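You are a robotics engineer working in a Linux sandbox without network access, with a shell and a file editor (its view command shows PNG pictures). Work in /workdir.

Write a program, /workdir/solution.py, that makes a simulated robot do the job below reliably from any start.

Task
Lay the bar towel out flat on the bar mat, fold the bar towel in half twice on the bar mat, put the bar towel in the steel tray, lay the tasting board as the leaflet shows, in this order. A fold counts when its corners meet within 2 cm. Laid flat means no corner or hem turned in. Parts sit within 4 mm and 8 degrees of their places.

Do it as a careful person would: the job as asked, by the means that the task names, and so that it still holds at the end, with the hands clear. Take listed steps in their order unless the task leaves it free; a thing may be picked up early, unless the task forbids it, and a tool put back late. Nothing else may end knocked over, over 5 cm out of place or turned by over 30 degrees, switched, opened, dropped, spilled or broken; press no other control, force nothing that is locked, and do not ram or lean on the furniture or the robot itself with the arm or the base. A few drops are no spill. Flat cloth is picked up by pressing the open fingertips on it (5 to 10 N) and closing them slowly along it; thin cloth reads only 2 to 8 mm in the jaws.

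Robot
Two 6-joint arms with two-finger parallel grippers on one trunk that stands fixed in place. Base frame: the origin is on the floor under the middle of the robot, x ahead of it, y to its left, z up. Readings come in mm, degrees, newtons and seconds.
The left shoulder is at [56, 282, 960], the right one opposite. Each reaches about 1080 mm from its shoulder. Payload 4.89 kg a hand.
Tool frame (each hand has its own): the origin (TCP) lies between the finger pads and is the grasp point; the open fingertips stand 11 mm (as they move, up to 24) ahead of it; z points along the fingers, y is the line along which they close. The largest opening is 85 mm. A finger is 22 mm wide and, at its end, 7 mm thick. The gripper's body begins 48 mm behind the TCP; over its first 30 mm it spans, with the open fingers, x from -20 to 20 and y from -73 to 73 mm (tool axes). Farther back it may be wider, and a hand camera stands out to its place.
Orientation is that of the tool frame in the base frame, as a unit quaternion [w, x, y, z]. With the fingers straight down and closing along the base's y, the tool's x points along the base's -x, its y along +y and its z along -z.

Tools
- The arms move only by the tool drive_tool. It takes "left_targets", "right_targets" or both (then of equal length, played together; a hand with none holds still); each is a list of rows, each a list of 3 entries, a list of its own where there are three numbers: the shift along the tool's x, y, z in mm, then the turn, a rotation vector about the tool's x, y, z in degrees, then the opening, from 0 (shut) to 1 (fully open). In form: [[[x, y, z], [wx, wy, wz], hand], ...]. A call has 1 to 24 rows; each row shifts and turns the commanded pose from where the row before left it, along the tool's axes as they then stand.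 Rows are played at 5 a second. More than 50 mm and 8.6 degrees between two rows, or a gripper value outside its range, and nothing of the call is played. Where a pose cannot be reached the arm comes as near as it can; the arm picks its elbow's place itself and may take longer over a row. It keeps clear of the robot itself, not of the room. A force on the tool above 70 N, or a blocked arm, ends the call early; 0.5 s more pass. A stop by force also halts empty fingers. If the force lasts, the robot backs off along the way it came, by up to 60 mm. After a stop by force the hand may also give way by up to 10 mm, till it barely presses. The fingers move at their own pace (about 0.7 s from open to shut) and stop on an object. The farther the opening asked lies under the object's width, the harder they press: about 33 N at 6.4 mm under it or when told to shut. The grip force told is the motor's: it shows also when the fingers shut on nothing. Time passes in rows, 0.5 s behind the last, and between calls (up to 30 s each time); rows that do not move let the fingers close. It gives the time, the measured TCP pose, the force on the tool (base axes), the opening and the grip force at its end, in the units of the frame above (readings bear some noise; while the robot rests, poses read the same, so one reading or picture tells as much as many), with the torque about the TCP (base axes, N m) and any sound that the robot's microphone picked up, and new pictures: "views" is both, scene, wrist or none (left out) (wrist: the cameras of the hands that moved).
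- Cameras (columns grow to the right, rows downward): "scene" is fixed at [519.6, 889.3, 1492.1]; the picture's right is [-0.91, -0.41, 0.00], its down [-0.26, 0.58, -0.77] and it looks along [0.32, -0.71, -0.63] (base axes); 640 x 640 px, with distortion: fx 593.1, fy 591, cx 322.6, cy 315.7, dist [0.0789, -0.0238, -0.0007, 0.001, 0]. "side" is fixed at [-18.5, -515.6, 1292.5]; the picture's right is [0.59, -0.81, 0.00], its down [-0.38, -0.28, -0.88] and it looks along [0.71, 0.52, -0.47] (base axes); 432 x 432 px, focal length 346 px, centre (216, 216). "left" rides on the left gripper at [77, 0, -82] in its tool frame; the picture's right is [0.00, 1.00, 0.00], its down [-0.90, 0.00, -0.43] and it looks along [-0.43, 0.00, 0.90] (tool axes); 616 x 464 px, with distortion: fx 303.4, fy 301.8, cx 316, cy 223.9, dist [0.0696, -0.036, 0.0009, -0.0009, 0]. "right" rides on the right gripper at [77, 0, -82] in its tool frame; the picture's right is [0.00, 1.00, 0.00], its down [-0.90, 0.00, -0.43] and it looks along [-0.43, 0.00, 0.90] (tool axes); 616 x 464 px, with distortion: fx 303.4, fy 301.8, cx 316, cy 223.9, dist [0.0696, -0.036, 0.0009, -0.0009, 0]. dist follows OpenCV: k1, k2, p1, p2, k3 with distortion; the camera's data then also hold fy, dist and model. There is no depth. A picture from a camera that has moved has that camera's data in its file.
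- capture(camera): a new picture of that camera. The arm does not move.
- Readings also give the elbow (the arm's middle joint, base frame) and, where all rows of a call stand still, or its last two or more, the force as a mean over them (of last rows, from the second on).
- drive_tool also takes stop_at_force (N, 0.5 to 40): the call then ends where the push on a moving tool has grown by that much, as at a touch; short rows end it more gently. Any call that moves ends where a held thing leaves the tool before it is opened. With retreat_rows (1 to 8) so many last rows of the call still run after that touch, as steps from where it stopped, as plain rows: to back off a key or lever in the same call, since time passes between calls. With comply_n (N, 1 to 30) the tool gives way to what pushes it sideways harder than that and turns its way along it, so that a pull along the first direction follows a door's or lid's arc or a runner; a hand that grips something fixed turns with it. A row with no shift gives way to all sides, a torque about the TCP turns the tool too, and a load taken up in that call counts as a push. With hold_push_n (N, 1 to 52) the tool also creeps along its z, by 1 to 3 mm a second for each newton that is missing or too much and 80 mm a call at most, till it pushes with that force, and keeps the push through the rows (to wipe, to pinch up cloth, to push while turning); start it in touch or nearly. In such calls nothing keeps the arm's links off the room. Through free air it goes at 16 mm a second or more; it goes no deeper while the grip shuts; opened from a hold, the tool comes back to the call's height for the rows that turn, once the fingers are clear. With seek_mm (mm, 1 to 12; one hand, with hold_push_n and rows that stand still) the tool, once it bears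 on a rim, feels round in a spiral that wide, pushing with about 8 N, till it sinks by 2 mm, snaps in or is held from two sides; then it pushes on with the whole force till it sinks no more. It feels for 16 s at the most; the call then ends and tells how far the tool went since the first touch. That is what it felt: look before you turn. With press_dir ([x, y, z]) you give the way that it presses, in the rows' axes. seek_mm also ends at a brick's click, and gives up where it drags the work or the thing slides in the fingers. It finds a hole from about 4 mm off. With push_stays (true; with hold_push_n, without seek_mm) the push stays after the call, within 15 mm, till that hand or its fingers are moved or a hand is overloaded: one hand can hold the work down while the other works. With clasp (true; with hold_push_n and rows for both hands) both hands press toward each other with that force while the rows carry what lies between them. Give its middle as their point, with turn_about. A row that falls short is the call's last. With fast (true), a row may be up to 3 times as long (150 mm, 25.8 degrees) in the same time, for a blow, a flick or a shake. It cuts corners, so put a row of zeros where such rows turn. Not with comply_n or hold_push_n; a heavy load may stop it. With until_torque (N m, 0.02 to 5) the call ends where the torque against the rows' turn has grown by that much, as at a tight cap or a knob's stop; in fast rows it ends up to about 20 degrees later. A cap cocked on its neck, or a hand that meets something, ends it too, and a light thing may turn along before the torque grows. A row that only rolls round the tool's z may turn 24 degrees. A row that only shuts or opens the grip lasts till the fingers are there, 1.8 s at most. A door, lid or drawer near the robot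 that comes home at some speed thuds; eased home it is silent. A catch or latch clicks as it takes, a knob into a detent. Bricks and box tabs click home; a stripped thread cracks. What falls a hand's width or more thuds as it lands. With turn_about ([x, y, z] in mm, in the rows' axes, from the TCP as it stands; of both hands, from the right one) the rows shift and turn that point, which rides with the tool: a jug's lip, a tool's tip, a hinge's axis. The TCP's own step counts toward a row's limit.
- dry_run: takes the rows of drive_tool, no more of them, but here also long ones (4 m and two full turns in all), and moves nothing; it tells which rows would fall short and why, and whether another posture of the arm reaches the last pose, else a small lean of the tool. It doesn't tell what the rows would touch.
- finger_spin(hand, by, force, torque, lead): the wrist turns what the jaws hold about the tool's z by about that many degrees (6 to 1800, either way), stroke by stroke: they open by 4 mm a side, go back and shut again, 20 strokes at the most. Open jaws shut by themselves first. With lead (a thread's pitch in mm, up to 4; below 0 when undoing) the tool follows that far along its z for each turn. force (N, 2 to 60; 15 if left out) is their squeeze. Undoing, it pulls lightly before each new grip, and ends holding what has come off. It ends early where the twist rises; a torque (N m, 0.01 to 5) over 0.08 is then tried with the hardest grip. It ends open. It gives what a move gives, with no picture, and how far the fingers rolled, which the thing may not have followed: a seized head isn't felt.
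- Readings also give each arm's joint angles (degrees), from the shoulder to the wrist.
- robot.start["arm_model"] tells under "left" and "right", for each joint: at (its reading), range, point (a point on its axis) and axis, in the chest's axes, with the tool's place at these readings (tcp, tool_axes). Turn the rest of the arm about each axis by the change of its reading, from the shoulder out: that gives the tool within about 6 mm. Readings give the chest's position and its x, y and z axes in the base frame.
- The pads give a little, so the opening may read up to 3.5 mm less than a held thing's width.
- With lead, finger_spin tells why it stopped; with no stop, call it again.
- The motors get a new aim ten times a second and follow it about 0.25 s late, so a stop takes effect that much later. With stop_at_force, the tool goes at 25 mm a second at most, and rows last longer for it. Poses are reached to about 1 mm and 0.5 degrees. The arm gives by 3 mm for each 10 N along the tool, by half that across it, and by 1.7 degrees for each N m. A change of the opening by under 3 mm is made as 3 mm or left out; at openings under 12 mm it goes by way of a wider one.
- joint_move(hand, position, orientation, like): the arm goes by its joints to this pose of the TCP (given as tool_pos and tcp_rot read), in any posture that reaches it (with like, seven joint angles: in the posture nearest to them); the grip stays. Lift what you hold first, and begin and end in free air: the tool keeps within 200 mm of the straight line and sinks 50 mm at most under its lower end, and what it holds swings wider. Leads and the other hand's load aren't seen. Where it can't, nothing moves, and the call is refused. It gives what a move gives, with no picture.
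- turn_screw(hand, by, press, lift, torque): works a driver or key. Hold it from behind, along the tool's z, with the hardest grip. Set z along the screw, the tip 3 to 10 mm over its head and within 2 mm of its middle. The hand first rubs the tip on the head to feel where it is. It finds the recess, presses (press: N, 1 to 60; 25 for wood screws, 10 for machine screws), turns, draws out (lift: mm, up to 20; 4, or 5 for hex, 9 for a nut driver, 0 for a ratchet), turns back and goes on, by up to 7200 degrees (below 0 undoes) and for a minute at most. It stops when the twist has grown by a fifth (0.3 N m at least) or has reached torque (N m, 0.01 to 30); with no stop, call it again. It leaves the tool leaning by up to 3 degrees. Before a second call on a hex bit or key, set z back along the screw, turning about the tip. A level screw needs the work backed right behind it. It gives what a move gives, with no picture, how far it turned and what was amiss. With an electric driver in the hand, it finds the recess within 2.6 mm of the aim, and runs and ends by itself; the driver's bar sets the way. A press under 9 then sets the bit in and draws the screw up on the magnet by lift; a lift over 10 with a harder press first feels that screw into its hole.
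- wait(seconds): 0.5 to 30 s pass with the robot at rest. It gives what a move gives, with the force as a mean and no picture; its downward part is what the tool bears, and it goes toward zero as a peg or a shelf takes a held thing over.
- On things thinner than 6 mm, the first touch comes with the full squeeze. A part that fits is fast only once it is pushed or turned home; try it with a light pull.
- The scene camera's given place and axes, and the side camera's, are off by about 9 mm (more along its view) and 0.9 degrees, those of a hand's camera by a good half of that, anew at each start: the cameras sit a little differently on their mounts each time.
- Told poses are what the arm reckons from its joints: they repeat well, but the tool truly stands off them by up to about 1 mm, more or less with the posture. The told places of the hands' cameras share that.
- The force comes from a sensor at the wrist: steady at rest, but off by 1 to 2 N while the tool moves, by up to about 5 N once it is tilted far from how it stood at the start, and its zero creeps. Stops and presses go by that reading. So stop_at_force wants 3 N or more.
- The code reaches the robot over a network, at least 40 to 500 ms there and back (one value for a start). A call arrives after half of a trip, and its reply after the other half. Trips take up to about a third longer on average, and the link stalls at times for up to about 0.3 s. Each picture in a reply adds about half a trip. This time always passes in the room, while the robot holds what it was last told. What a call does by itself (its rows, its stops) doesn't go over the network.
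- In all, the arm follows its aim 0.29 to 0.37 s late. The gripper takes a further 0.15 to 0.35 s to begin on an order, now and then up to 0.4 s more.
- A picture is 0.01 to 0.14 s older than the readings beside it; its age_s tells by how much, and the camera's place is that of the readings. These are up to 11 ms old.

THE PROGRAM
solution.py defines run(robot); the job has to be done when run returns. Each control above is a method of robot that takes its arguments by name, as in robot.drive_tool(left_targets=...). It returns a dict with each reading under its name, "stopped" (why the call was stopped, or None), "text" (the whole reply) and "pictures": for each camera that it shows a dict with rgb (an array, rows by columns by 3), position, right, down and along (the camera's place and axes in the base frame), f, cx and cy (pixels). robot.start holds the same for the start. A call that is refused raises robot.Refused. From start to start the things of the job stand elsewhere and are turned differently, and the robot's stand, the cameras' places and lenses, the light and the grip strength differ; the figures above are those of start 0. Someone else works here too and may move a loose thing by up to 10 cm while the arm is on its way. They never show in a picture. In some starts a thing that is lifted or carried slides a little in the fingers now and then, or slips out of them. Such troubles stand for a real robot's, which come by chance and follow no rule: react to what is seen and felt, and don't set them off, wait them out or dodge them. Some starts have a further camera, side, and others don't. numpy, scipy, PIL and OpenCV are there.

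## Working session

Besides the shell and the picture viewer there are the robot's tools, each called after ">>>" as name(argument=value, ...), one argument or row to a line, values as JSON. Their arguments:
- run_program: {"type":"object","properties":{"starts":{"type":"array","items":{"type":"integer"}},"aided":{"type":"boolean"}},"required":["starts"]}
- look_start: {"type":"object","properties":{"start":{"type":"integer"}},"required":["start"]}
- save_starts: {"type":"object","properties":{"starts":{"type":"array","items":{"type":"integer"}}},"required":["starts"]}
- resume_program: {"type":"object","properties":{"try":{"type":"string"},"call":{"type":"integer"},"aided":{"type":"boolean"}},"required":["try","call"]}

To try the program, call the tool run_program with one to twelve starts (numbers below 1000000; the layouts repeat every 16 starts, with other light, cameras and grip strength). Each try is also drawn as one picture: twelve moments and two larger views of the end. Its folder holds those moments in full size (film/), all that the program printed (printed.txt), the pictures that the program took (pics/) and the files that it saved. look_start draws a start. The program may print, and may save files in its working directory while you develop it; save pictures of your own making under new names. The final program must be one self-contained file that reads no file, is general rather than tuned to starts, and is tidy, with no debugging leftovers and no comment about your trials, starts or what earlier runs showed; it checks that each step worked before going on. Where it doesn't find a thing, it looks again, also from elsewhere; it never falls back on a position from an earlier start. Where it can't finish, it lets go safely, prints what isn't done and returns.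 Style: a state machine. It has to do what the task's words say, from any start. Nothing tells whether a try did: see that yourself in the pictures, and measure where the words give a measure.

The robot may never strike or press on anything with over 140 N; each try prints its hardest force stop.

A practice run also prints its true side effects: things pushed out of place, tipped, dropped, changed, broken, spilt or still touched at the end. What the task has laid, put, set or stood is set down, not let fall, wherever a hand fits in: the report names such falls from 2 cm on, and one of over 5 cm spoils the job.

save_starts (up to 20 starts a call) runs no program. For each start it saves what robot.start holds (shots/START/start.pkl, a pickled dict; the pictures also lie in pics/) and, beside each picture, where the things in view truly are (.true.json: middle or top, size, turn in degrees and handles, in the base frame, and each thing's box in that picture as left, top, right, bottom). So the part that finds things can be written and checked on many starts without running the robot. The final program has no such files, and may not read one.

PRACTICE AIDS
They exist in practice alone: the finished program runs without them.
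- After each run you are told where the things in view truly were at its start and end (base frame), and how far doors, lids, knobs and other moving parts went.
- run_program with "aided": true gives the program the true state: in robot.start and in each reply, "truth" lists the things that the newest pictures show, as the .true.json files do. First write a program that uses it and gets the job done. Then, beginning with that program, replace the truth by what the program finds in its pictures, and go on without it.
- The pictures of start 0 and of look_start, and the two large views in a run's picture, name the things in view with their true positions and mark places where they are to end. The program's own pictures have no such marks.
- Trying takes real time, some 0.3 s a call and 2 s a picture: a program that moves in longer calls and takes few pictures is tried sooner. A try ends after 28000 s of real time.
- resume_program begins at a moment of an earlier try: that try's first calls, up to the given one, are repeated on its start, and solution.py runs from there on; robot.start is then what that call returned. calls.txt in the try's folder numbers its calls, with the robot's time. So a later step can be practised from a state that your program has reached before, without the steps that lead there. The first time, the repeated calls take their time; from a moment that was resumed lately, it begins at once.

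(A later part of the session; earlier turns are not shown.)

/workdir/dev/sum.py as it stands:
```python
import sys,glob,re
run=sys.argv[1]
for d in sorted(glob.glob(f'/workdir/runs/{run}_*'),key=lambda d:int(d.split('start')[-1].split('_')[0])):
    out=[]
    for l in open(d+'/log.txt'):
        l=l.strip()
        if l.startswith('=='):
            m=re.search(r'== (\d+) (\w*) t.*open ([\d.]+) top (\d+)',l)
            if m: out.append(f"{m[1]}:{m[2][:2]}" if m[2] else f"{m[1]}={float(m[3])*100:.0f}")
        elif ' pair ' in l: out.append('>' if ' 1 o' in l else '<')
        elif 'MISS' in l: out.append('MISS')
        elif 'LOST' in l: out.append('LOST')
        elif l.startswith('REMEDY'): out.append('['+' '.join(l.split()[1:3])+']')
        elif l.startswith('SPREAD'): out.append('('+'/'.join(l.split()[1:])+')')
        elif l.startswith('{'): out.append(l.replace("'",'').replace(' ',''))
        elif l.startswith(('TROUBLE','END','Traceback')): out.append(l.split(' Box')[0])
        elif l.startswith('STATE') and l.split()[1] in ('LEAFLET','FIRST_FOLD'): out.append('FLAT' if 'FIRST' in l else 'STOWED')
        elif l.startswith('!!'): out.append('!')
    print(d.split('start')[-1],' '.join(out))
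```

>>> run_program(
  starts=[120,121,122,123,124,125,126,127,128,129,130,131],
  aided=true,
)

```text
start 120: the program ran to its end; ended at 342 s after 105 calls; force stops 0; side effects: none; picture: runs/045_start120/film.png
truly, at the start (base frame, mm): bar towel middle [945.0, -341.0, 761.0], its own corners [[885.0, -362.0, 741.0], [950.0, -431.0, 759.0], [985.0, -422.0, 744.0], [872.0, -274.0, 741.0]], 20% lying open; bar mat top [800.0, -10.0, 744.0], turned -90.0 degrees; towel tray top [725.0, -375.0, 744.0], turned -90.0 degrees; yellow taster glass middle [902.0, 334.0, 776.0], turned -111.0 degrees; yellow name block middle [793.0, 395.0, 756.0], turned -84.0 degrees; red taster glass middle [935.0, 518.0, 776.0], turned -68.0 degrees; red name block middle [787.0, 236.0, 756.0], turned -101.0 degrees; black taster glass middle [944.0, 226.0, 776.0], turned -124.0 degrees; black name block middle [898.0, 432.0, 756.0], turned -110.0 degrees; blue taster glass middle [967.0, 418.0, 776.0], turned -104.0 degrees; blue name block middle [838.0, 288.0, 756.0], turned -87.0 degrees; tasting board middle [705.0, 370.0, 755.0], turned -90.0 degrees; steel tray middle [725.0, -375.0, 751.0], turned -90.0 degrees
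truly, at the end (base frame, mm): bar towel middle [715.0, -374.0, 749.0], its own corners [[792.0, -302.0, 746.0], [768.0, -296.0, 746.0], [763.0, -289.0, 745.0], [788.0, -309.0, 752.0]], 27% lying open; bar mat top [800.0, -10.0, 744.0], turned -90.0 degrees; towel tray top [722.0, -376.0, 744.0], turned -91.0 degrees; yellow taster glass middle [902.0, 334.0, 776.0], turned -111.0 degrees; yellow name block middle [793.0, 395.0, 756.0], turned -84.0 degrees; red taster glass middle [935.0, 518.0, 776.0], turned -68.0 degrees; red name block middle [787.0, 236.0, 756.0], turned -101.0 degrees; black taster glass middle [944.0, 226.0, 776.0], turned -124.0 degrees; black name block middle [898.0, 432.0, 756.0], turned -110.0 degrees; blue taster glass middle [967.0, 418.0, 776.0], turned -104.0 degrees; blue name block middle [838.0, 288.0, 756.0], turned -87.0 degrees; steel tray middle [722.0, -376.0, 751.0], turned -91.0 degrees; tasting board middle [705.0, 370.0, 755.0], turned -90.0 degrees

start 121: the program ran to its end; ended at 429 s after 129 calls; force stops 0; side effects: none; picture: runs/045_start121/film.png
truly, at the start (base frame, mm): bar towel middle [945.0, -341.0, 761.0], its own corners [[885.0, -362.0, 741.0], [950.0, -431.0, 759.0], [985.0, -422.0, 744.0], [872.0, -274.0, 741.0]], 20% lying open; bar mat top [800.0, -10.0, 744.0], turned -90.0 degrees; towel tray top [725.0, -375.0, 744.0], turned -90.0 degrees; yellow taster glass middle [965.0, 345.0, 776.0], turned -90.0 degrees; yellow name block middle [889.0, 340.0, 756.0], turned -70.0 degrees; red taster glass middle [944.0, 523.0, 776.0], turned -81.0 degrees; red name block middle [803.0, 252.0, 756.0], turned -75.0 degrees; black taster glass middle [879.0, 237.0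, 776.0], turned -52.0 degrees; black name block middle [890.0, 406.0, 756.0], turned -126.0 degrees; blue taster glass middle [970.0, 414.0, 776.0], turned -100.0 degrees; blue name block middle [818.0, 314.0, 756.0], turned -124.0 degrees; steel tray middle [725.0, -375.0, 751.0], turned -90.0 degrees
truly, at the end (base frame, mm): bar towel middle [715.0, -376.0, 748.0], its own corners [[783.0, -301.0, 747.0], [775.0, -297.0, 746.0], [772.0, -295.0, 745.0], [782.0, -303.0, 755.0]], 27% lying open; bar mat top [800.0, -10.0, 744.0], turned -90.0 degrees; towel tray top [721.0, -375.0, 744.0], turned -91.0 degrees; yellow taster glass middle [965.0, 345.0, 776.0], turned -90.0 degrees; yellow name block middle [889.0, 340.0, 756.0], turned -70.0 degrees; red taster glass middle [944.0, 523.0, 776.0], turned -81.0 degrees; red name block middle [803.0, 252.0, 756.0], turned -75.0 degrees; black taster glass middle [879.0, 237.0, 776.0], turned -52.0 degrees; black name block middle [890.0, 406.0, 756.0], turned -126.0 degrees; blue taster glass middle [970.0, 414.0, 776.0], turned -100.0 degrees; blue name block middle [818.0, 314.0, 756.0], turned -124.0 degrees; steel tray middle [721.0, -375.0, 751.0], turned -91.0 degrees; tasting board middle [705.0, 370.0, 755.0], turned -90.0 degrees

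start 122: the program ran to its end; ended at 426 s after 122 calls; force stops 0; side effects: none; picture: runs/045_start122/film.png
truly, at the start (base frame, mm): bar towel middle [945.0, -341.0, 761.0], its own corners [[885.0, -362.0, 741.0], [950.0, -431.0, 759.0], [985.0, -422.0, 744.0], [872.0, -274.0, 741.0]], 20% lying open; bar mat top [800.0, -10.0, 744.0], turned -90.0 degrees; towel tray top [725.0, -375.0, 744.0], turned -90.0 degrees; yellow taster glass middle [900.0, 346.0, 776.0], turned -101.0 degrees; yellow name block middle [801.0, 421.0, 756.0], turned -84.0 degrees; red taster glass middle [908.0, 506.0, 776.0], turned -63.0 degrees; red name block middle [789.0, 228.0, 756.0], turned -92.0 degrees; black taster glass middle [902.0, 275.0, 776.0], turned -85.0 degrees; black name block middle [835.0, 509.0, 756.0], turned -66.0 degrees; blue taster glass middle [881.0, 413.0, 776.0], turned -88.0 degrees; blue name block middle [801.0, 350.0, 756.0], turned -64.0 degrees; tasting board middle [705.0, 370.0, 755.0], turned -90.0 degrees; steel tray middle [725.0, -375.0, 751.0], turned -90.0 degrees
truly, at the end (base frame, mm): bar towel middle [719.0, -373.0, 748.0], its own corners [[767.0, -291.0, 753.0], [772.0, -291.0, 745.0], [779.0, -290.0, 747.0], [785.0, -295.0, 747.0]], 27% lying open; bar mat top [800.0, -10.0, 744.0], turned -90.0 degrees; towel tray top [723.0, -375.0, 744.0], turned -90.0 degrees; yellow taster glass middle [900.0, 346.0, 776.0], turned -101.0 degrees; yellow name block middle [801.0, 421.0, 756.0], turned -84.0 degrees; red taster glass middle [908.0, 506.0, 776.0], turned -63.0 degrees; red name block middle [789.0, 228.0, 756.0], turned -92.0 degrees; black taster glass middle [902.0, 275.0, 776.0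], turned -85.0 degrees; black name block middle [835.0, 509.0, 756.0], turned -66.0 degrees; blue taster glass middle [881.0, 413.0, 776.0], turned -88.0 degrees; blue name block middle [801.0, 350.0, 756.0], turned -64.0 degrees; steel tray middle [723.0, -375.0, 751.0], turned -90.0 degrees; tasting board middle [705.0, 370.0, 755.0], turned -90.0 degrees

start 123: the program ran to its end; ended at 495 s after 154 calls; force stops 0; side effects: none; picture: runs/045_start123/film.png
truly, at the start (base frame, mm): bar towel middle [945.0, -341.0, 761.0], its own corners [[885.0, -362.0, 741.0], [950.0, -431.0, 759.0], [985.0, -422.0, 744.0], [872.0, -274.0, 741.0]], 20% lying open; bar mat top [800.0, -10.0, 744.0], turned -90.0 degrees; towel tray top [725.0, -375.0, 744.0], turned -90.0 degrees; yellow taster glass middle [890.0, 323.0, 776.0], turned -86.0 degrees; yellow name block middle [952.0, 323.0, 756.0], turned -68.0 degrees; red taster glass middle [838.0, 567.0, 776.0], turned -100.0 degrees; red name block middle [809.0, 259.0, 756.0], turned -129.0 degrees; black taster glass middle [875.0, 251.0, 776.0], turned -87.0 degrees; black name block middle [826.0, 446.0, 756.0], turned -64.0 degrees; blue taster glass middle [918.0, 409.0, 776.0], turned -62.0 degrees; blue name block middle [930.0, 240.0, 756.0], turned -91.0 degrees; tasting board middle [705.0, 370.0, 755.0], turned -90.0 degrees; steel tray middle [725.0, -375.0, 751.0], turned -90.0 degrees
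truly, at the end (base frame, mm): bar towel middle [717.0, -374.0, 749.0], its own corners [[771.0, -294.0, 745.0], [790.0, -300.0, 748.0], [792.0, -302.0, 747.0], [774.0, -296.0, 746.0]], 26% lying open; bar mat top [800.0, -10.0, 744.0], turned -90.0 degrees; towel tray top [724.0, -375.0, 744.0], turned -90.0 degrees; yellow taster glass middle [890.0, 323.0, 776.0], turned -86.0 degrees; yellow name block middle [952.0, 323.0, 756.0], turned -68.0 degrees; red taster glass middle [838.0, 567.0, 776.0], turned -100.0 degrees; red name block middle [809.0, 259.0, 756.0], turned -129.0 degrees; black taster glass middle [875.0, 251.0, 776.0], turned -87.0 degrees; black name block middle [826.0, 446.0, 756.0], turned -64.0 degrees; blue taster glass middle [918.0, 409.0, 776.0], turned -62.0 degrees; blue name block middle [930.0, 240.0, 756.0], turned -91.0 degrees; steel tray middle [724.0, -375.0, 751.0], turned -90.0 degrees; tasting board middle [705.0, 370.0, 755.0], turned -90.0 degrees

start 124: the program ran to its end; ended at 340 s after 107 calls; force stops 0; side effects: none; picture: runs/045_start124/film.png
truly, at the start (base frame, mm): bar towel middle [945.0, -341.0, 761.0], its own corners [[885.0, -362.0, 741.0], [950.0, -431.0, 759.0], [985.0, -422.0, 744.0], [872.0, -274.0, 741.0]], 20% lying open; bar mat top [800.0, -10.0, 744.0], turned -90.0 degrees; towel tray top [725.0, -375.0, 744.0], turned -90.0 degrees; yellow taster glass middle [892.0, 340.0, 776.0], turned -98.0 degrees; yellow name block middle [812.0, 401.0, 756.0], turned -74.0 degrees; red taster glass middle [899.0, 512.0, 776.0], turned -95.0 degrees; red name block middle [799.0, 268.0, 756.0], turned -97.0 degrees; black taster glass middle [901.0, 228.0,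 776.0], turned -100.0 degrees; black name block middle [821.0, 512.0, 756.0], turned -83.0 degrees; blue taster glass middle [916.0, 428.0, 776.0], turned -101.0 degrees; blue name block middle [801.0, 337.0, 756.0], turned -89.0 degrees; steel tray middle [725.0, -375.0, 751.0], turned -90.0 degrees; tasting board middle [705.0, 370.0, 755.0], turned -90.0 degrees
truly, at the end (base frame, mm): bar towel middle [722.0, -375.0, 748.0], its own corners [[784.0, -292.0, 748.0], [778.0, -295.0, 747.0], [780.0, -293.0, 745.0], [760.0, -291.0, 750.0]], 26% lying open; bar mat top [800.0, -10.0, 744.0], turned -90.0 degrees; towel tray top [723.0, -375.0, 744.0], turned -90.0 degrees; yellow taster glass middle [892.0, 340.0, 776.0], turned -98.0 degrees; yellow name block middle [812.0, 401.0, 756.0], turned -74.0 degrees; red taster glass middle [899.0, 512.0, 776.0], turned -95.0 degrees; red name block middle [799.0, 268.0, 756.0], turned -97.0 degrees; black taster glass middle [901.0, 228.0, 776.0], turned -100.0 degrees; black name block middle [821.0, 512.0, 756.0], turned -83.0 degrees; blue taster glass middle [916.0, 428.0, 776.0], turned -101.0 degrees; blue name block middle [801.0, 337.0, 756.0], turned -89.0 degrees; steel tray middle [723.0, -375.0, 751.0], turned -90.0 degrees; tasting board middle [705.0, 370.0, 755.0], turned -90.0 degrees

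start 125: the program ran to its end; ended at 583 s after 168 calls; force stops 0; side effects: none; picture: runs/045_start125/film.png
truly, at the start (base frame, mm): bar towel middle [945.0, -341.0, 761.0], its own corners [[885.0, -362.0, 741.0], [950.0, -431.0, 759.0], [985.0, -422.0, 744.0], [872.0, -274.0, 741.0]], 20% lying open; bar mat top [800.0, -10.0, 744.0], turned -90.0 degrees; towel tray top [725.0, -375.0, 744.0], turned -90.0 degrees; yellow taster glass middle [900.0, 335.0, 776.0], turned -126.0 degrees; yellow name block middle [820.0, 411.0, 756.0], turned -96.0 degrees; red taster glass middle [930.0, 533.0, 776.0], turned -77.0 degrees; red name block middle [791.0, 242.0, 756.0], turned -110.0 degrees; black taster glass middle [901.0, 232.0, 776.0], turned -109.0 degrees; black name block middle [945.0, 445.0, 756.0], turned -102.0 degrees; blue taster glass middle [892.0, 411.0, 776.0], turned -95.0 degrees; blue name block middle [806.0, 337.0, 756.0], turned -87.0 degrees; steel tray middle [725.0, -375.0, 751.0], turned -90.0 degrees; tasting board middle [705.0, 370.0, 755.0], turned -90.0 degrees
truly, at the end (base frame, mm): bar towel middle [720.0, -374.0, 748.0], its own corners [[782.0, -298.0, 745.0], [779.0, -297.0, 751.0], [795.0, -304.0, 745.0], [784.0, -299.0, 746.0]], 27% lying open; bar mat top [800.0, -10.0, 744.0], turned -90.0 degrees; towel tray top [723.0, -375.0, 744.0], turned -90.0 degrees; yellow taster glass middle [900.0, 335.0, 776.0], turned -126.0 degrees; yellow name block middle [820.0, 411.0, 756.0], turned -96.0 degrees; red taster glass middle [930.0, 533.0, 776.0], turned -77.0 degrees; red name block middle [791.0, 242.0, 756.0], turned -110.0 degrees; black taster glass middle [901.0, 232.0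, 776.0], turned -109.0 degrees; black name block middle [945.0, 445.0, 756.0], turned -102.0 degrees; blue taster glass middle [892.0, 411.0, 776.0], turned -95.0 degrees; blue name block middle [806.0, 337.0, 756.0], turned -87.0 degrees; steel tray middle [723.0, -375.0, 751.0], turned -90.0 degrees; tasting board middle [705.0, 370.0, 755.0], turned -90.0 degrees

start 126: the program ran to its end; ended at 315 s after 102 calls; force stops 0; side effects: none; picture: runs/045_start126/film.png
truly, at the start (base frame, mm): bar towel middle [945.0, -341.0, 761.0], its own corners [[885.0, -362.0, 741.0], [950.0, -431.0, 759.0], [985.0, -422.0, 744.0], [872.0, -274.0, 741.0]], 20% lying open; bar mat top [800.0, -10.0, 744.0], turned -90.0 degrees; towel tray top [725.0, -375.0, 744.0], turned -90.0 degrees; yellow taster glass middle [914.0, 320.0, 776.0], turned -91.0 degrees; yellow name block middle [810.0, 396.0, 756.0], turned -79.0 degrees; red taster glass middle [912.0, 545.0, 776.0], turned -81.0 degrees; red name block middle [857.0, 290.0, 756.0], turned -104.0 degrees; black taster glass middle [921.0, 257.0, 776.0], turned -91.0 degrees; black name block middle [795.0, 516.0, 756.0], turned -79.0 degrees; blue taster glass middle [911.0, 400.0, 776.0], turned -94.0 degrees; blue name block middle [808.0, 289.0, 756.0], turned -110.0 degrees; steel tray middle [725.0, -375.0, 751.0], turned -90.0 degrees
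truly, at the end (base frame, mm): bar towel middle [719.0, -374.0, 749.0], its own corners [[787.0, -297.0, 748.0], [778.0, -297.0, 746.0], [775.0, -296.0, 745.0], [770.0, -297.0, 755.0]], 26% lying open; bar mat top [800.0, -10.0, 744.0], turned -90.0 degrees; towel tray top [724.0, -375.0, 744.0], turned -90.0 degrees; yellow taster glass middle [914.0, 320.0, 776.0], turned -91.0 degrees; yellow name block middle [810.0, 396.0, 756.0], turned -79.0 degrees; red taster glass middle [912.0, 545.0, 776.0], turned -81.0 degrees; red name block middle [857.0, 290.0, 756.0], turned -104.0 degrees; black taster glass middle [921.0, 257.0, 776.0], turned -91.0 degrees; black name block middle [795.0, 516.0, 756.0], turned -79.0 degrees; blue taster glass middle [911.0, 400.0, 776.0], turned -94.0 degrees; blue name block middle [808.0, 289.0, 756.0], turned -110.0 degrees; steel tray middle [724.0, -375.0, 751.0], turned -90.0 degrees; tasting board middle [705.0, 370.0, 755.0], turned -90.0 degrees

start 127: the program ran to its end; ended at 745 s after 215 calls; force stops 0; side effects: none; picture: runs/045_start127/film.png
truly, at the start (base frame, mm): bar towel middle [945.0, -341.0, 761.0], its own corners [[885.0, -362.0, 741.0], [950.0, -431.0, 759.0], [985.0, -422.0, 744.0], [872.0, -274.0, 741.0]], 20% lying open; bar mat top [800.0, -10.0, 744.0], turned -90.0 degrees; towel tray top [725.0, -375.0, 744.0], turned -90.0 degrees; yellow taster glass middle [975.0, 332.0, 776.0], turned -84.0 degrees; yellow name block middle [953.0, 400.0, 756.0], turned -77.0 degrees; red taster glass middle [845.0, 563.0, 776.0], turned -105.0 degrees; red name block middle [809.0, 262.0, 756.0], turned -86.0 degrees; black taster glass middle [932.0, 251.0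, 776.0], turned -113.0 degrees; black name block middle [798.0, 485.0, 756.0], turned -99.0 degrees; blue taster glass middle [881.0, 442.0, 776.0], turned -103.0 degrees; blue name block middle [873.0, 365.0, 756.0], turned -89.0 degrees; steel tray middle [725.0, -375.0, 751.0], turned -90.0 degrees; tasting board middle [705.0, 370.0, 755.0], turned -90.0 degrees
truly, at the end (base frame, mm): bar towel middle [717.0, -377.0, 748.0], its own corners [[798.0, -310.0, 745.0], [769.0, -295.0, 745.0], [764.0, -290.0, 745.0], [786.0, -304.0, 748.0]], 27% lying open; bar mat top [800.0, -10.0, 744.0], turned -90.0 degrees; towel tray top [724.0, -375.0, 744.0], turned -90.0 degrees; yellow taster glass middle [975.0, 332.0, 776.0], turned -84.0 degrees; yellow name block middle [953.0, 400.0, 756.0], turned -77.0 degrees; red taster glass middle [845.0, 563.0, 776.0], turned -105.0 degrees; red name block middle [809.0, 262.0, 756.0], turned -86.0 degrees; black taster glass middle [932.0, 251.0, 776.0], turned -113.0 degrees; black name block middle [798.0, 485.0, 756.0], turned -99.0 degrees; blue taster glass middle [881.0, 442.0, 776.0], turned -103.0 degrees; blue name block middle [873.0, 365.0, 756.0], turned -89.0 degrees; steel tray middle [724.0, -375.0, 751.0], turned -90.0 degrees; tasting board middle [705.0, 370.0, 755.0], turned -90.0 degrees

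start 128: the program ran to its end; ended at 424 s after 133 calls; force stops 0; side effects: none; picture: runs/045_start128/film.png
truly, at the start (base frame, mm): bar towel middle [945.0, -341.0, 761.0], its own corners [[885.0, -362.0, 741.0], [950.0, -431.0, 759.0], [985.0, -422.0, 744.0], [872.0, -274.0, 741.0]], 20% lying open; bar mat top [800.0, -10.0, 744.0], turned -90.0 degrees; towel tray top [725.0, -375.0, 744.0], turned -90.0 degrees; yellow taster glass middle [897.0, 330.0, 776.0], turned -69.0 degrees; yellow name block middle [850.0, 413.0, 756.0], turned -92.0 degrees; red taster glass middle [783.0, 565.0, 776.0], turned -75.0 degrees; red name block middle [839.0, 244.0, 756.0], turned -122.0 degrees; black taster glass middle [905.0, 250.0, 776.0], turned -104.0 degrees; black name block middle [809.0, 465.0, 756.0], turned -112.0 degrees; blue taster glass middle [928.0, 400.0, 776.0], turned -86.0 degrees; blue name block middle [807.0, 364.0, 756.0], turned -97.0 degrees; steel tray middle [725.0, -375.0, 751.0], turned -90.0 degrees
truly, at the end (base frame, mm): bar towel middle [717.0, -375.0, 749.0], its own corners [[776.0, -295.0, 746.0], [790.0, -303.0, 745.0], [787.0, -301.0, 748.0], [769.0, -299.0, 745.0]], 26% lying open; bar mat top [800.0, -10.0, 744.0], turned -90.0 degrees; towel tray top [725.0, -375.0, 744.0], turned -90.0 degrees; yellow taster glass middle [897.0, 330.0, 776.0], turned -69.0 degrees; yellow name block middle [850.0, 413.0, 756.0], turned -92.0 degrees; red taster glass middle [783.0, 565.0, 776.0], turned -75.0 degrees; red name block middle [839.0, 244.0, 756.0], turned -122.0 degrees; black taster glass middle [905.0, 250.0, 776.0], turned -104.0 degrees; black name block middle [809.0, 465.0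, 756.0], turned -112.0 degrees; blue taster glass middle [928.0, 400.0, 776.0], turned -86.0 degrees; blue name block middle [807.0, 364.0, 756.0], turned -97.0 degrees; steel tray middle [725.0, -375.0, 751.0], turned -90.0 degrees; tasting board middle [705.0, 370.0, 755.0], turned -90.0 degrees

start 129: the program ran to its end; ended at 1313 s after 400 calls; force stops 0; side effects: none; picture: runs/045_start129/film.png
truly, at the start (base frame, mm): bar towel middle [945.0, -341.0, 761.0], its own corners [[885.0, -362.0, 741.0], [950.0, -431.0, 759.0], [985.0, -422.0, 744.0], [872.0, -274.0, 741.0]], 20% lying open; bar mat top [800.0, -10.0, 744.0], turned -90.0 degrees; towel tray top [725.0, -375.0, 744.0], turned -90.0 degrees; yellow taster glass middle [930.0, 329.0, 776.0], turned -81.0 degrees; yellow name block middle [849.0, 390.0, 756.0], turned -112.0 degrees; red taster glass middle [944.0, 486.0, 776.0], turned -79.0 degrees; red name block middle [800.0, 247.0, 756.0], turned -99.0 degrees; black taster glass middle [954.0, 247.0, 776.0], turned -100.0 degrees; black name block middle [843.0, 460.0, 756.0], turned -49.0 degrees; blue taster glass middle [951.0, 413.0, 776.0], turned -109.0 degrees; blue name block middle [820.0, 312.0, 756.0], turned -109.0 degrees; steel tray middle [725.0, -375.0, 751.0], turned -90.0 degrees
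truly, at the end (base frame, mm): bar towel middle [784.0, -13.0, 749.0], its own corners [[828.0, 66.0, 745.0], [853.0, 60.0, 749.0], [868.0, 51.0, 754.0], [860.0, 56.0, 751.0]], 29% lying open; bar mat top [800.0, -10.0, 744.0], turned -90.0 degrees; towel tray top [725.0, -375.0, 744.0], turned -90.0 degrees; yellow taster glass middle [930.0, 329.0, 776.0], turned -81.0 degrees; yellow name block middle [849.0, 390.0, 756.0], turned -112.0 degrees; red taster glass middle [944.0, 486.0, 776.0], turned -79.0 degrees; red name block middle [800.0, 247.0, 756.0], turned -99.0 degrees; black taster glass middle [954.0, 247.0, 776.0], turned -100.0 degrees; black name block middle [843.0, 460.0, 756.0], turned -49.0 degrees; blue taster glass middle [951.0, 413.0, 776.0], turned -109.0 degrees; blue name block middle [820.0, 312.0, 756.0], turned -109.0 degrees

start 130: the program ran to its end; ended at 1220 s after 360 calls; force stops 2, the hardest at 84 N; side effects: none; picture: runs/045_start130/film.png
truly, at the start (base frame, mm): bar towel middle [945.0, -341.0, 761.0], its own corners [[885.0, -362.0, 741.0], [950.0, -431.0, 759.0], [985.0, -422.0, 744.0], [872.0, -274.0, 741.0]], 20% lying open; bar mat top [800.0, -10.0, 744.0], turned -90.0 degrees; towel tray top [725.0, -375.0, 744.0], turned -90.0 degrees; yellow taster glass middle [902.0, 350.0, 776.0], turned -88.0 degrees; yellow name block middle [817.0, 400.0, 756.0], turned -75.0 degrees; red taster glass middle [800.0, 558.0, 776.0], turned -74.0 degrees; red name block middle [821.0, 246.0, 756.0], turned -89.0 degrees; black taster glass middle [891.0, 227.0, 776.0], turned -83.0 degrees; black name block middle [826.0, 482.0, 756.0], turned -92.0 degrees; blue taster glass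 middle [891.0, 470.0, 776.0], turned -103.0 degrees; blue name block middle [794.0, 323.0, 756.0], turned -101.0 degrees; tasting board middle [705.0, 370.0, 755.0], turned -90.0 degrees; steel tray middle [725.0, -375.0, 751.0], turned -90.0 degrees
truly, at the end (base frame, mm): bar towel middle [766.0, -41.0, 748.0], its own corners [[918.0, -180.0, 745.0], [938.0, 75.0, 745.0], [627.0, 96.0, 752.0], [622.0, -144.0, 745.0]], 89% lying open; bar mat top [800.0, -10.0, 744.0], turned -90.0 degrees; towel tray top [723.0, -375.0, 744.0], turned -90.0 degrees; yellow taster glass middle [902.0, 350.0, 776.0], turned -88.0 degrees; yellow name block middle [817.0, 400.0, 756.0], turned -75.0 degrees; red taster glass middle [800.0, 558.0, 776.0], turned -74.0 degrees; red name block middle [821.0, 246.0, 756.0], turned -89.0 degrees; black taster glass middle [891.0, 227.0, 776.0], turned -83.0 degrees; black name block middle [826.0, 482.0, 756.0], turned -92.0 degrees; blue taster glass middle [891.0, 470.0, 776.0], turned -103.0 degrees; blue name block middle [794.0, 323.0, 756.0], turned -101.0 degrees

start 131: the program ran to its end; ended at 818 s after 260 calls; force stops 1, the hardest at 79 N; side effects: none; picture: runs/045_start131/film.png
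truly, at the start (base frame, mm): bar towel middle [945.0, -341.0, 761.0], its own corners [[885.0, -362.0, 741.0], [950.0, -431.0, 759.0], [985.0, -422.0, 744.0], [872.0, -274.0, 741.0]], 20% lying open; bar mat top [800.0, -10.0, 744.0], turned -90.0 degrees; towel tray top [725.0, -375.0, 744.0], turned -90.0 degrees; yellow taster glass middle [871.0, 341.0, 776.0], turned -93.0 degrees; yellow name block middle [929.0, 344.0, 756.0], turned -120.0 degrees; red taster glass middle [891.0, 544.0, 776.0], turned -57.0 degrees; red name block middle [821.0, 230.0, 756.0], turned -93.0 degrees; black taster glass middle [873.0, 248.0, 776.0], turned -84.0 degrees; black name block middle [822.0, 449.0, 756.0], turned -70.0 degrees; blue taster glass middle [908.0, 436.0, 776.0], turned -66.0 degrees; blue name block middle [804.0, 319.0, 756.0], turned -119.0 degrees; steel tray middle [725.0, -375.0, 751.0], turned -90.0 degrees
truly, at the end (base frame, mm): bar towel middle [715.0, -376.0, 749.0], its own corners [[763.0, -290.0, 745.0], [779.0, -301.0, 755.0], [796.0, -308.0, 750.0], [767.0, -294.0, 748.0]], 28% lying open; bar mat top [800.0, -10.0, 744.0], turned -90.0 degrees; towel tray top [722.0, -375.0, 744.0], turned -90.0 degrees; yellow taster glass middle [871.0, 341.0, 776.0], turned -93.0 degrees; yellow name block middle [929.0, 344.0, 756.0], turned -120.0 degrees; red taster glass middle [891.0, 544.0, 776.0], turned -57.0 degrees; red name block middle [821.0, 230.0, 756.0], turned -93.0 degrees; black taster glass middle [873.0, 248.0, 776.0], turned -84.0 degrees; black name block middle [822.0, 449.0, 756.0], turned -70.0 degrees; blue taster glass middle [908.0, 436.0, 776.0], turned -66.0 degrees; blue name block middle [804.0, 319.0, 756.0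], turned -119.0 degrees; steel tray middle [722.0, -375.0, 751.0], turned -90.0 degrees; tasting board middle [705.0, 370.0, 755.0], turned -90.0 degrees
```

```bash
cd /workdir; python3 dev/sum.py 045; for d in runs/045_*; do echo $d; grep -E "NEAT|SPREAD|^== .*(FOLD|STOW)| tray " $d/log.txt | sed -E 's/ o [0-9.]+ [0-9.]+$//; s/ t[0-9]+ #[0-9]+ real[0-9]+//; s/^[0-9]+s #[0-9]+ //' | tr '\n' ' ' | sed 's/NEAT?/\n  /g'; echo; done
```

```text
120 0=20 1=37 < 2=48 > ! ! 3=54 > 4=85 5=100 FLAT 6:FI (7) 7:SE (25/26) 8:ST (32/33) STOWED END 342.4 842
121 0=20 1=38 < 2=53 > 3=73 < 4=82 5=85 < 6=91 7=94 < 8=85 9=100 FLAT 10:FI (4) ! ! 11:SE (12/18) 12:ST (13/16) STOWED END 428.9 1010
122 0=20 1=29 > ! ! 2=59 < 3=64 > ! ! 4=90 5=100 < 6=86 7=100 FLAT 8:FI (4) ! 9:SE (11/13) 10:ST (18/19) STOWED END 425.8 984
123 0=20 1=38 < 2=46 > 3=77 < 4=87 5=92 > ! ! 6=91 7=100 FLAT 8:FI (259) 9=93 > 10=91 11=100 < 12=87 13=100 FLAT 14:FI (5) ! ! 15:SE (22/22) 16:ST (22/23) STOWED END 494.6 1113
124 0=20 1=35 < 2=49 > 3=54 > 4=87 5=99 FLAT 6:FI (6) 7:SE (6/8) 8:ST (24/24) STOWED END 340.0 813
125 0=20 1=30 > MISS 2=32 < 3=67 > 4=75 < 5=89 6=98 > 7=91 8=100 FLAT 9:FI (257) 10=95 < ! MISS 11=93 < 12=85 13=100 > 14=86 15=100 FLAT 16:FI (9) ! 17:SE (13/14) 18:ST (17/18) STOWED END 583.0 1347
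126 0=20 1=35 < 2=50 > ! ! 3=60 > 4=87 5=100 FLAT 6:FI (13) 7:SE (10/13) 8:ST (17/18) STOWED END 314.9 709
127 0=20 1=36 < 2=50 > ! MISS 3=50 > ! ! 4=57 > 5=81 < 6=87 7=89 > 8=85 9=97 > 10=87 11=100 > 12=85 13=97 > 14=86 15=100 FLAT 16:FI (257) 17=94 < 18=90 19=98 < 20=84 21=100 FLAT 22:FI (3) 23:SE (20/20) 24:ST (39/39) STOWED END 745.0 1693
128 0=20 1=34 > 2=64 < 3=71 > 4=75 5=80 < 6=85 7=100 > 8=89 9=99 FLAT 10:FI (5) ! 11:SE (21/21) 12:ST (21/21) STOWED END 424.1 967
129 0=20 1=39 < 2=48 > 3=41 > 4=36 ! LOST 5=35 > 6=31 ! 7=25 < 8=40 > 9=49 < 10=61 < 11=58 > MISS 12=56 > 13=87 14=98 < MISS 15=92 > 16=85 17=97 > 18=84 19=99 > 20=90 21=94 > ! ! 22=88 23=90 > 24=84 25=93 < 26=87 27=88 < 28=75 29=28 > 30=54 < 31=83 > 32=78 < 33=87 > 34=81 < 35=92 > 36=82 < 37=88 > 38=90 39=100 FLAT 40:FI (16) 41:SE (43/44) 42=29 TROUBLE time END 1312.6 2908
130 0=20 1=31 > 2=36 > 3=36 < 4=37 < 5=50 > MISS 6=48 > 7=89 8=100 < ! MISS 9=93 < 10=88 11=92 < 12=86 13=100 FLAT 14:FI (4) ! ! ! 15:SE (12/16) 16:ST (26/26) 17:ST (26/26) 18=27 19=27 < 20=60 > 21=81 22=99 FLAT 23:FI (22) 24=50 > ! ! 25=51 < 26=45 < MISS 27=44 < 28=42 < MISS 29=41 < 30=40 > MISS 31=41 32=29 < 33=53 > 34=68 < 35=89 > 36=91 37=99 < 38=87 > 39=85 40=100 < 41=89 TROUBLE time END 1219.7 2843
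131 0=20 1=37 < 2=47 > ! ! 3=58 > 4=78 > 5=74 < 6=72 > ! ! 7=83 < 8=81 9=96 < 10=91 11=94 < 12=84 13=96 > 14=86 15=100 < 16=91 17=92 < 18=89 19=100 < 20=91 > 21=88 22=96 > 23=84 24=100 FLAT 25:FI (7) ! ! 26:SE (25/26) 27:ST (38/38) STOWED END 817.9 2002
runs/045_start120

   [696. -19.] 0.8 [247. 167.] 97 [249. 171.] [4. 7. 7. 2.] == 6 FIRST_FOLD (568 62 725) (816 61 746) (815 66 745) (571 56 717) open 0.5 top 752 SPREAD 7 
   [770. -19.] -1.3 [126. 164.] 89 [132. 171.] [6. 2. 2. 3.] == 7 SECOND_FOLD (840 62 745) (818 61 746) (815 66 745) (838 55 751) open 0.27 top 764 SPREAD 25 26 tray [724.1, -376.9, 739.9, -0.1] 83 
   [ 716. -378.] -2.7 [127. 166.] 80 [137. 169.] [10.  0.  3.  4.] == 8 STOW (792 -302 746) (768 -296 746) (763 -289 745) (788 -309 752) open 0.27 top 761 SPREAD 32 33 
runs/045_start121

   [698. -20.] 0.7 [252. 169.] 96 [255. 172.] [ 1.  7. 11.  1.] == 10 FIRST_FOLD (568 60 736) (820 65 747) (822 66 745) (572 59 724) open 0.5 top 754 SPREAD 4 
   [771. -17.] 1.1 [126. 166.] 94 [128. 172.] [7. 4. 1. 2.] == 11 SECOND_FOLD (830 61 751) (819 66 747) (822 66 745) (829 60 760) open 0.27 top 770 SPREAD 12 18 tray [724.9, -375.9, 739.5, 0.1] 70 
   [ 716. -379.] -3.1 [125. 162.] 97 [129. 167.] [4. 3. 3. 3.] == 12 STOW (783 -301 747) (775 -297 746) (772 -295 745) (782 -303 755) open 0.27 top 761 SPREAD 13 16 
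runs/045_start122

   [697. -19.] -0.5 [250. 167.] 99 [254. 170.] [1. 3. 5. 1.] == 8 FIRST_FOLD (569 60 727) (820 64 745) (823 64 748) (567 64 741) open 0.5 top 752 SPREAD 4 
   [765. -19.] -0.7 [126. 164.] 95 [129. 170.] [5. 2. 1. 1.] == 9 SECOND_FOLD (829 58 754) (821 64 745) (823 64 747) (831 60 746) open 0.26 top 764 SPREAD 11 13 tray [724.3, -374.9, 739.7, 0.0] 89 
   [ 716. -376.] 2.2 [131. 163.] 96 [135. 168.] [6. 5. 4. 1.] == 10 STOW (767 -291 753) (772 -291 745) (779 -290 747) (785 -295 747) open 0.27 top 763 SPREAD 18 19 
runs/045_start123

   [807. -32.] 0.1 [312. 256.] 95 [314. 259.] [6. 1. 2. 6.] == 8 FIRST_FOLD (956 96 749) (956 -158 745) (650 -162 745) (650 97 745) open 0.93 top 759 SPREAD 259 
   [699. -21.] 0.8 [245. 167.] 96 [249. 170.] [ 2.  2. 10.  2.] == 14 FIRST_FOLD (819 62 747) (568 56 724) (566 61 727) (815 64 747) open 0.49 top 753 SPREAD 5 
   [775. -17.] 1.0 [133. 166.] 92 [135. 171.] [5. 2. 1. 7.] == 15 SECOND_FOLD (819 62 745) (838 67 746) (838 65 745) (816 65 746) open 0.28 top 764 SPREAD 22 22 tray [725.4, -375.1, 740.0, 0.1] 73 
   [ 720. -377.] -2.9 [125. 161.] 90 [132. 167.] [4. 1. 3. 2.] == 16 STOW (771 -294 745) (790 -300 748) (792 -302 747) (774 -296 746) open 0.26 top 764 SPREAD 22 23 
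runs/045_start124

   [698. -16.] -0.6 [250. 167.] 95 [257. 170.] [4. 1. 6. 1.] == 6 FIRST_FOLD (565 66 738) (818 60 748) (822 64 745) (570 64 730) open 0.51 top 756 SPREAD 6 
   [761. -16.] -1.3 [126. 165.] 95 [128. 170.] [5. 3. 2. 1.] == 7 SECOND_FOLD (827 63 747) (821 61 747) (823 63 745) (825 61 753) open 0.27 top 765 SPREAD 6 8 tray [723.8, -374.0, 739.1, -0.7] 81 
   [ 717. -376.] 1.9 [127. 161.] 97 [133. 165.] [3. 5. 2. 2.] == 8 STOW (784 -292 748) (778 -295 747) (780 -293 745) (760 -291 750) open 0.26 top 766 SPREAD 24 24 
runs/045_start125

   [802. -25.] 0.1 [322. 257.] 81 [329. 263.] [8. 2. 5. 8.] == 9 FIRST_FOLD (960 98 745) (953 -156 745) (645 -156 751) (634 101 745) open 0.95 top 757 SPREAD 257 
   [697. -18.] 0.6 [249. 168.] 96 [255. 170.] [ 3.  1. 10.  1.] == 16 FIRST_FOLD (819 64 745) (565 59 731) (563 63 732) (810 66 747) open 0.5 top 754 SPREAD 9 
   [766. -16.] 0.4 [125. 166.] 97 [128. 170.] [6. 4. 1. 0.] == 17 SECOND_FOLD (819 64 745) (823 64 754) (826 64 748) (813 67 745) open 0.26 top 769 SPREAD 13 14 tray [724.6, -374.7, 739.5, -0.3] 82 
   [ 717. -376.] -4.4 [126. 161.] 93 [131. 167.] [7. 4. 2. 0.] == 18 STOW (782 -298 745) (779 -297 751) (795 -304 745) (784 -299 746) open 0.27 top 762 SPREAD 17 18 
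runs/045_start126

   [695. -17.] 0.3 [250. 168.] 86 [259. 171.] [7. 1. 9. 3.] == 6 FIRST_FOLD (561 64 737) (812 63 751) (814 62 748) (572 58 728) open 0.51 top 762 SPREAD 13 
   [763. -15.] 0.0 [125. 167.] 96 [129. 173.] [6. 3. 2. 4.] == 7 SECOND_FOLD (829 65 748) (820 63 747) (820 63 745) (819 62 755) open 0.26 top 767 SPREAD 10 13 tray [722.2, -375.2, 739.8, -0.3] 73 
   [ 716. -377.] -1.0 [127. 163.] 94 [134. 167.] [4. 4. 2. 1.] == 8 STOW (787 -297 748) (778 -297 746) (775 -296 745) (770 -297 755) open 0.26 top 766 SPREAD 17 18 
runs/045_start127

   [760. -31.] 2.7 [257. 317.] 93 [264. 320.] [3. 2. 6. 1.] == 16 FIRST_FOLD (621 120 745) (878 131 745) (891 -183 747) (636 -188 745) open 0.94 top 761 SPREAD 257 
   [698. -21.] 0.1 [249. 168.] 95 [255. 171.] [ 2.  6. 10.  1.] == 22 FIRST_FOLD (567 62 731) (818 63 748) (821 63 747) (566 60 730) open 0.5 top 754 SPREAD 3 
   [773. -18.] -0.5 [129. 165.] 93 [133. 172.] [6. 1. 2. 1.] == 23 SECOND_FOLD (840 61 746) (820 62 747) (821 63 745) (831 60 751) open 0.27 top 765 SPREAD 20 20 tray [725.7, -375.8, 739.9, -0.1] 85 
   [ 718. -381.] -3.4 [130. 163.] 80 [136. 172.] [8. 3. 8. 2.] == 24 STOW (798 -310 745) (769 -295 745) (764 -290 745) (786 -304 748) open 0.27 top 762 SPREAD 39 39 
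runs/045_start128

   [698. -19.] 0.9 [251. 167.] 97 [257. 171.] [2. 2. 6. 3.] == 10 FIRST_FOLD (822 66 747) (564 62 743) (569 62 724) (819 63 746) open 0.5 top 752 SPREAD 5 
   [772. -16.] -0.4 [128. 164.] 93 [132. 171.] [5. 1. 2. 3.] == 11 SECOND_FOLD (823 66 747) (840 65 745) (835 61 753) (819 63 745) open 0.28 top 764 SPREAD 21 21 tray [724.6, -376.5, 740.6, -0.1] 80 
   [ 718. -379.] -3.2 [125. 163.] 96 [130. 168.] [10.  1.  4.  2.] == 12 STOW (776 -295 746) (790 -303 745) (787 -301 748) (769 -299 745) open 0.26 top 765 SPREAD 21 21 
runs/045_start129

   [699. -16.] -0.0 [256. 166.] 94 [260. 167.] [ 2.  4. 11.  2.] == 40 FIRST_FOLD (828 66 745) (570 62 736) (569 63 737) (817 54 759) open 0.52 top 759 SPREAD 16 
   [784. -12.] -10.1 [140. 163.] 72 [152. 172.] [ 3.  9. 16.  1.] == 41 SECOND_FOLD (828 66 745) (853 60 749) (868 51 754) (860 56 751) open 0.29 top 764 SPREAD 43 44 
runs/045_start130

   [699. -19.] -0.1 [246. 167.] 94 [254. 170.] [2. 7. 5. 2.] == 14 FIRST_FOLD (571 60 719) (818 64 747) (822 62 754) (572 64 731) open 0.5 top 754 SPREAD 4 
   [766. -18.] -0.5 [128. 164.] 97 [130. 171.] [3. 1. 1. 3.] == 15 SECOND_FOLD (829 59 755) (818 64 745) (826 62 750) (829 63 752) open 0.27 top 761 SPREAD 12 16 tray [726.1, -375.6, 740.0, 0.3] 81 
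   [ 715. -378.] -2.2 [135. 162.] 78 [145. 172.] [ 1.  6. 12.  3.] == 16 STOW (763 -290 754) (767 -292 745) (784 -296 750) (787 -299 755) open 0.27 top 766 SPREAD 26 26 
   [ 718. -376.] -2.7 [137. 166.] 84 [140. 175.] [ 4.  9. 10.  0.] == 17 STOW (763 -290 754) (767 -292 745) (784 -296 750) (787 -299 755) open 0.27 top 766 SPREAD 26 26 
   [700. -19.] 0.5 [239. 166.] 92 [250. 169.] [4. 4. 7. 1.] == 23 FIRST_FOLD (566 62 726) (816 62 752) (812 64 750) (588 60 712) open 0.5 top 753 SPREAD 22 
runs/045_start131

   [698. -23.] 0.3 [251. 167.] 92 [258. 171.] [ 4.  2. 10.  8.] == 25 FIRST_FOLD (821 62 745) (573 61 726) (566 62 737) (817 60 748) open 0.5 top 759 SPREAD 7 
   [774. -21.] -2.3 [129. 165.] 87 [136. 172.] [6. 1. 5. 2.] == 26 SECOND_FOLD (821 62 745) (832 61 757) (846 57 749) (821 59 747) open 0.27 top 764 SPREAD 25 26 tray [724.4, -376.2, 739.8, -0.3] 87 
   [ 717. -380.] -1.9 [128. 163.] 80 [135. 170.] [7. 1. 1. 8.] == 27 STOW (763 -290 745) (779 -301 755) (796 -308 750) (767 -294 748) open 0.28 top 764 SPREAD 38 38 
```

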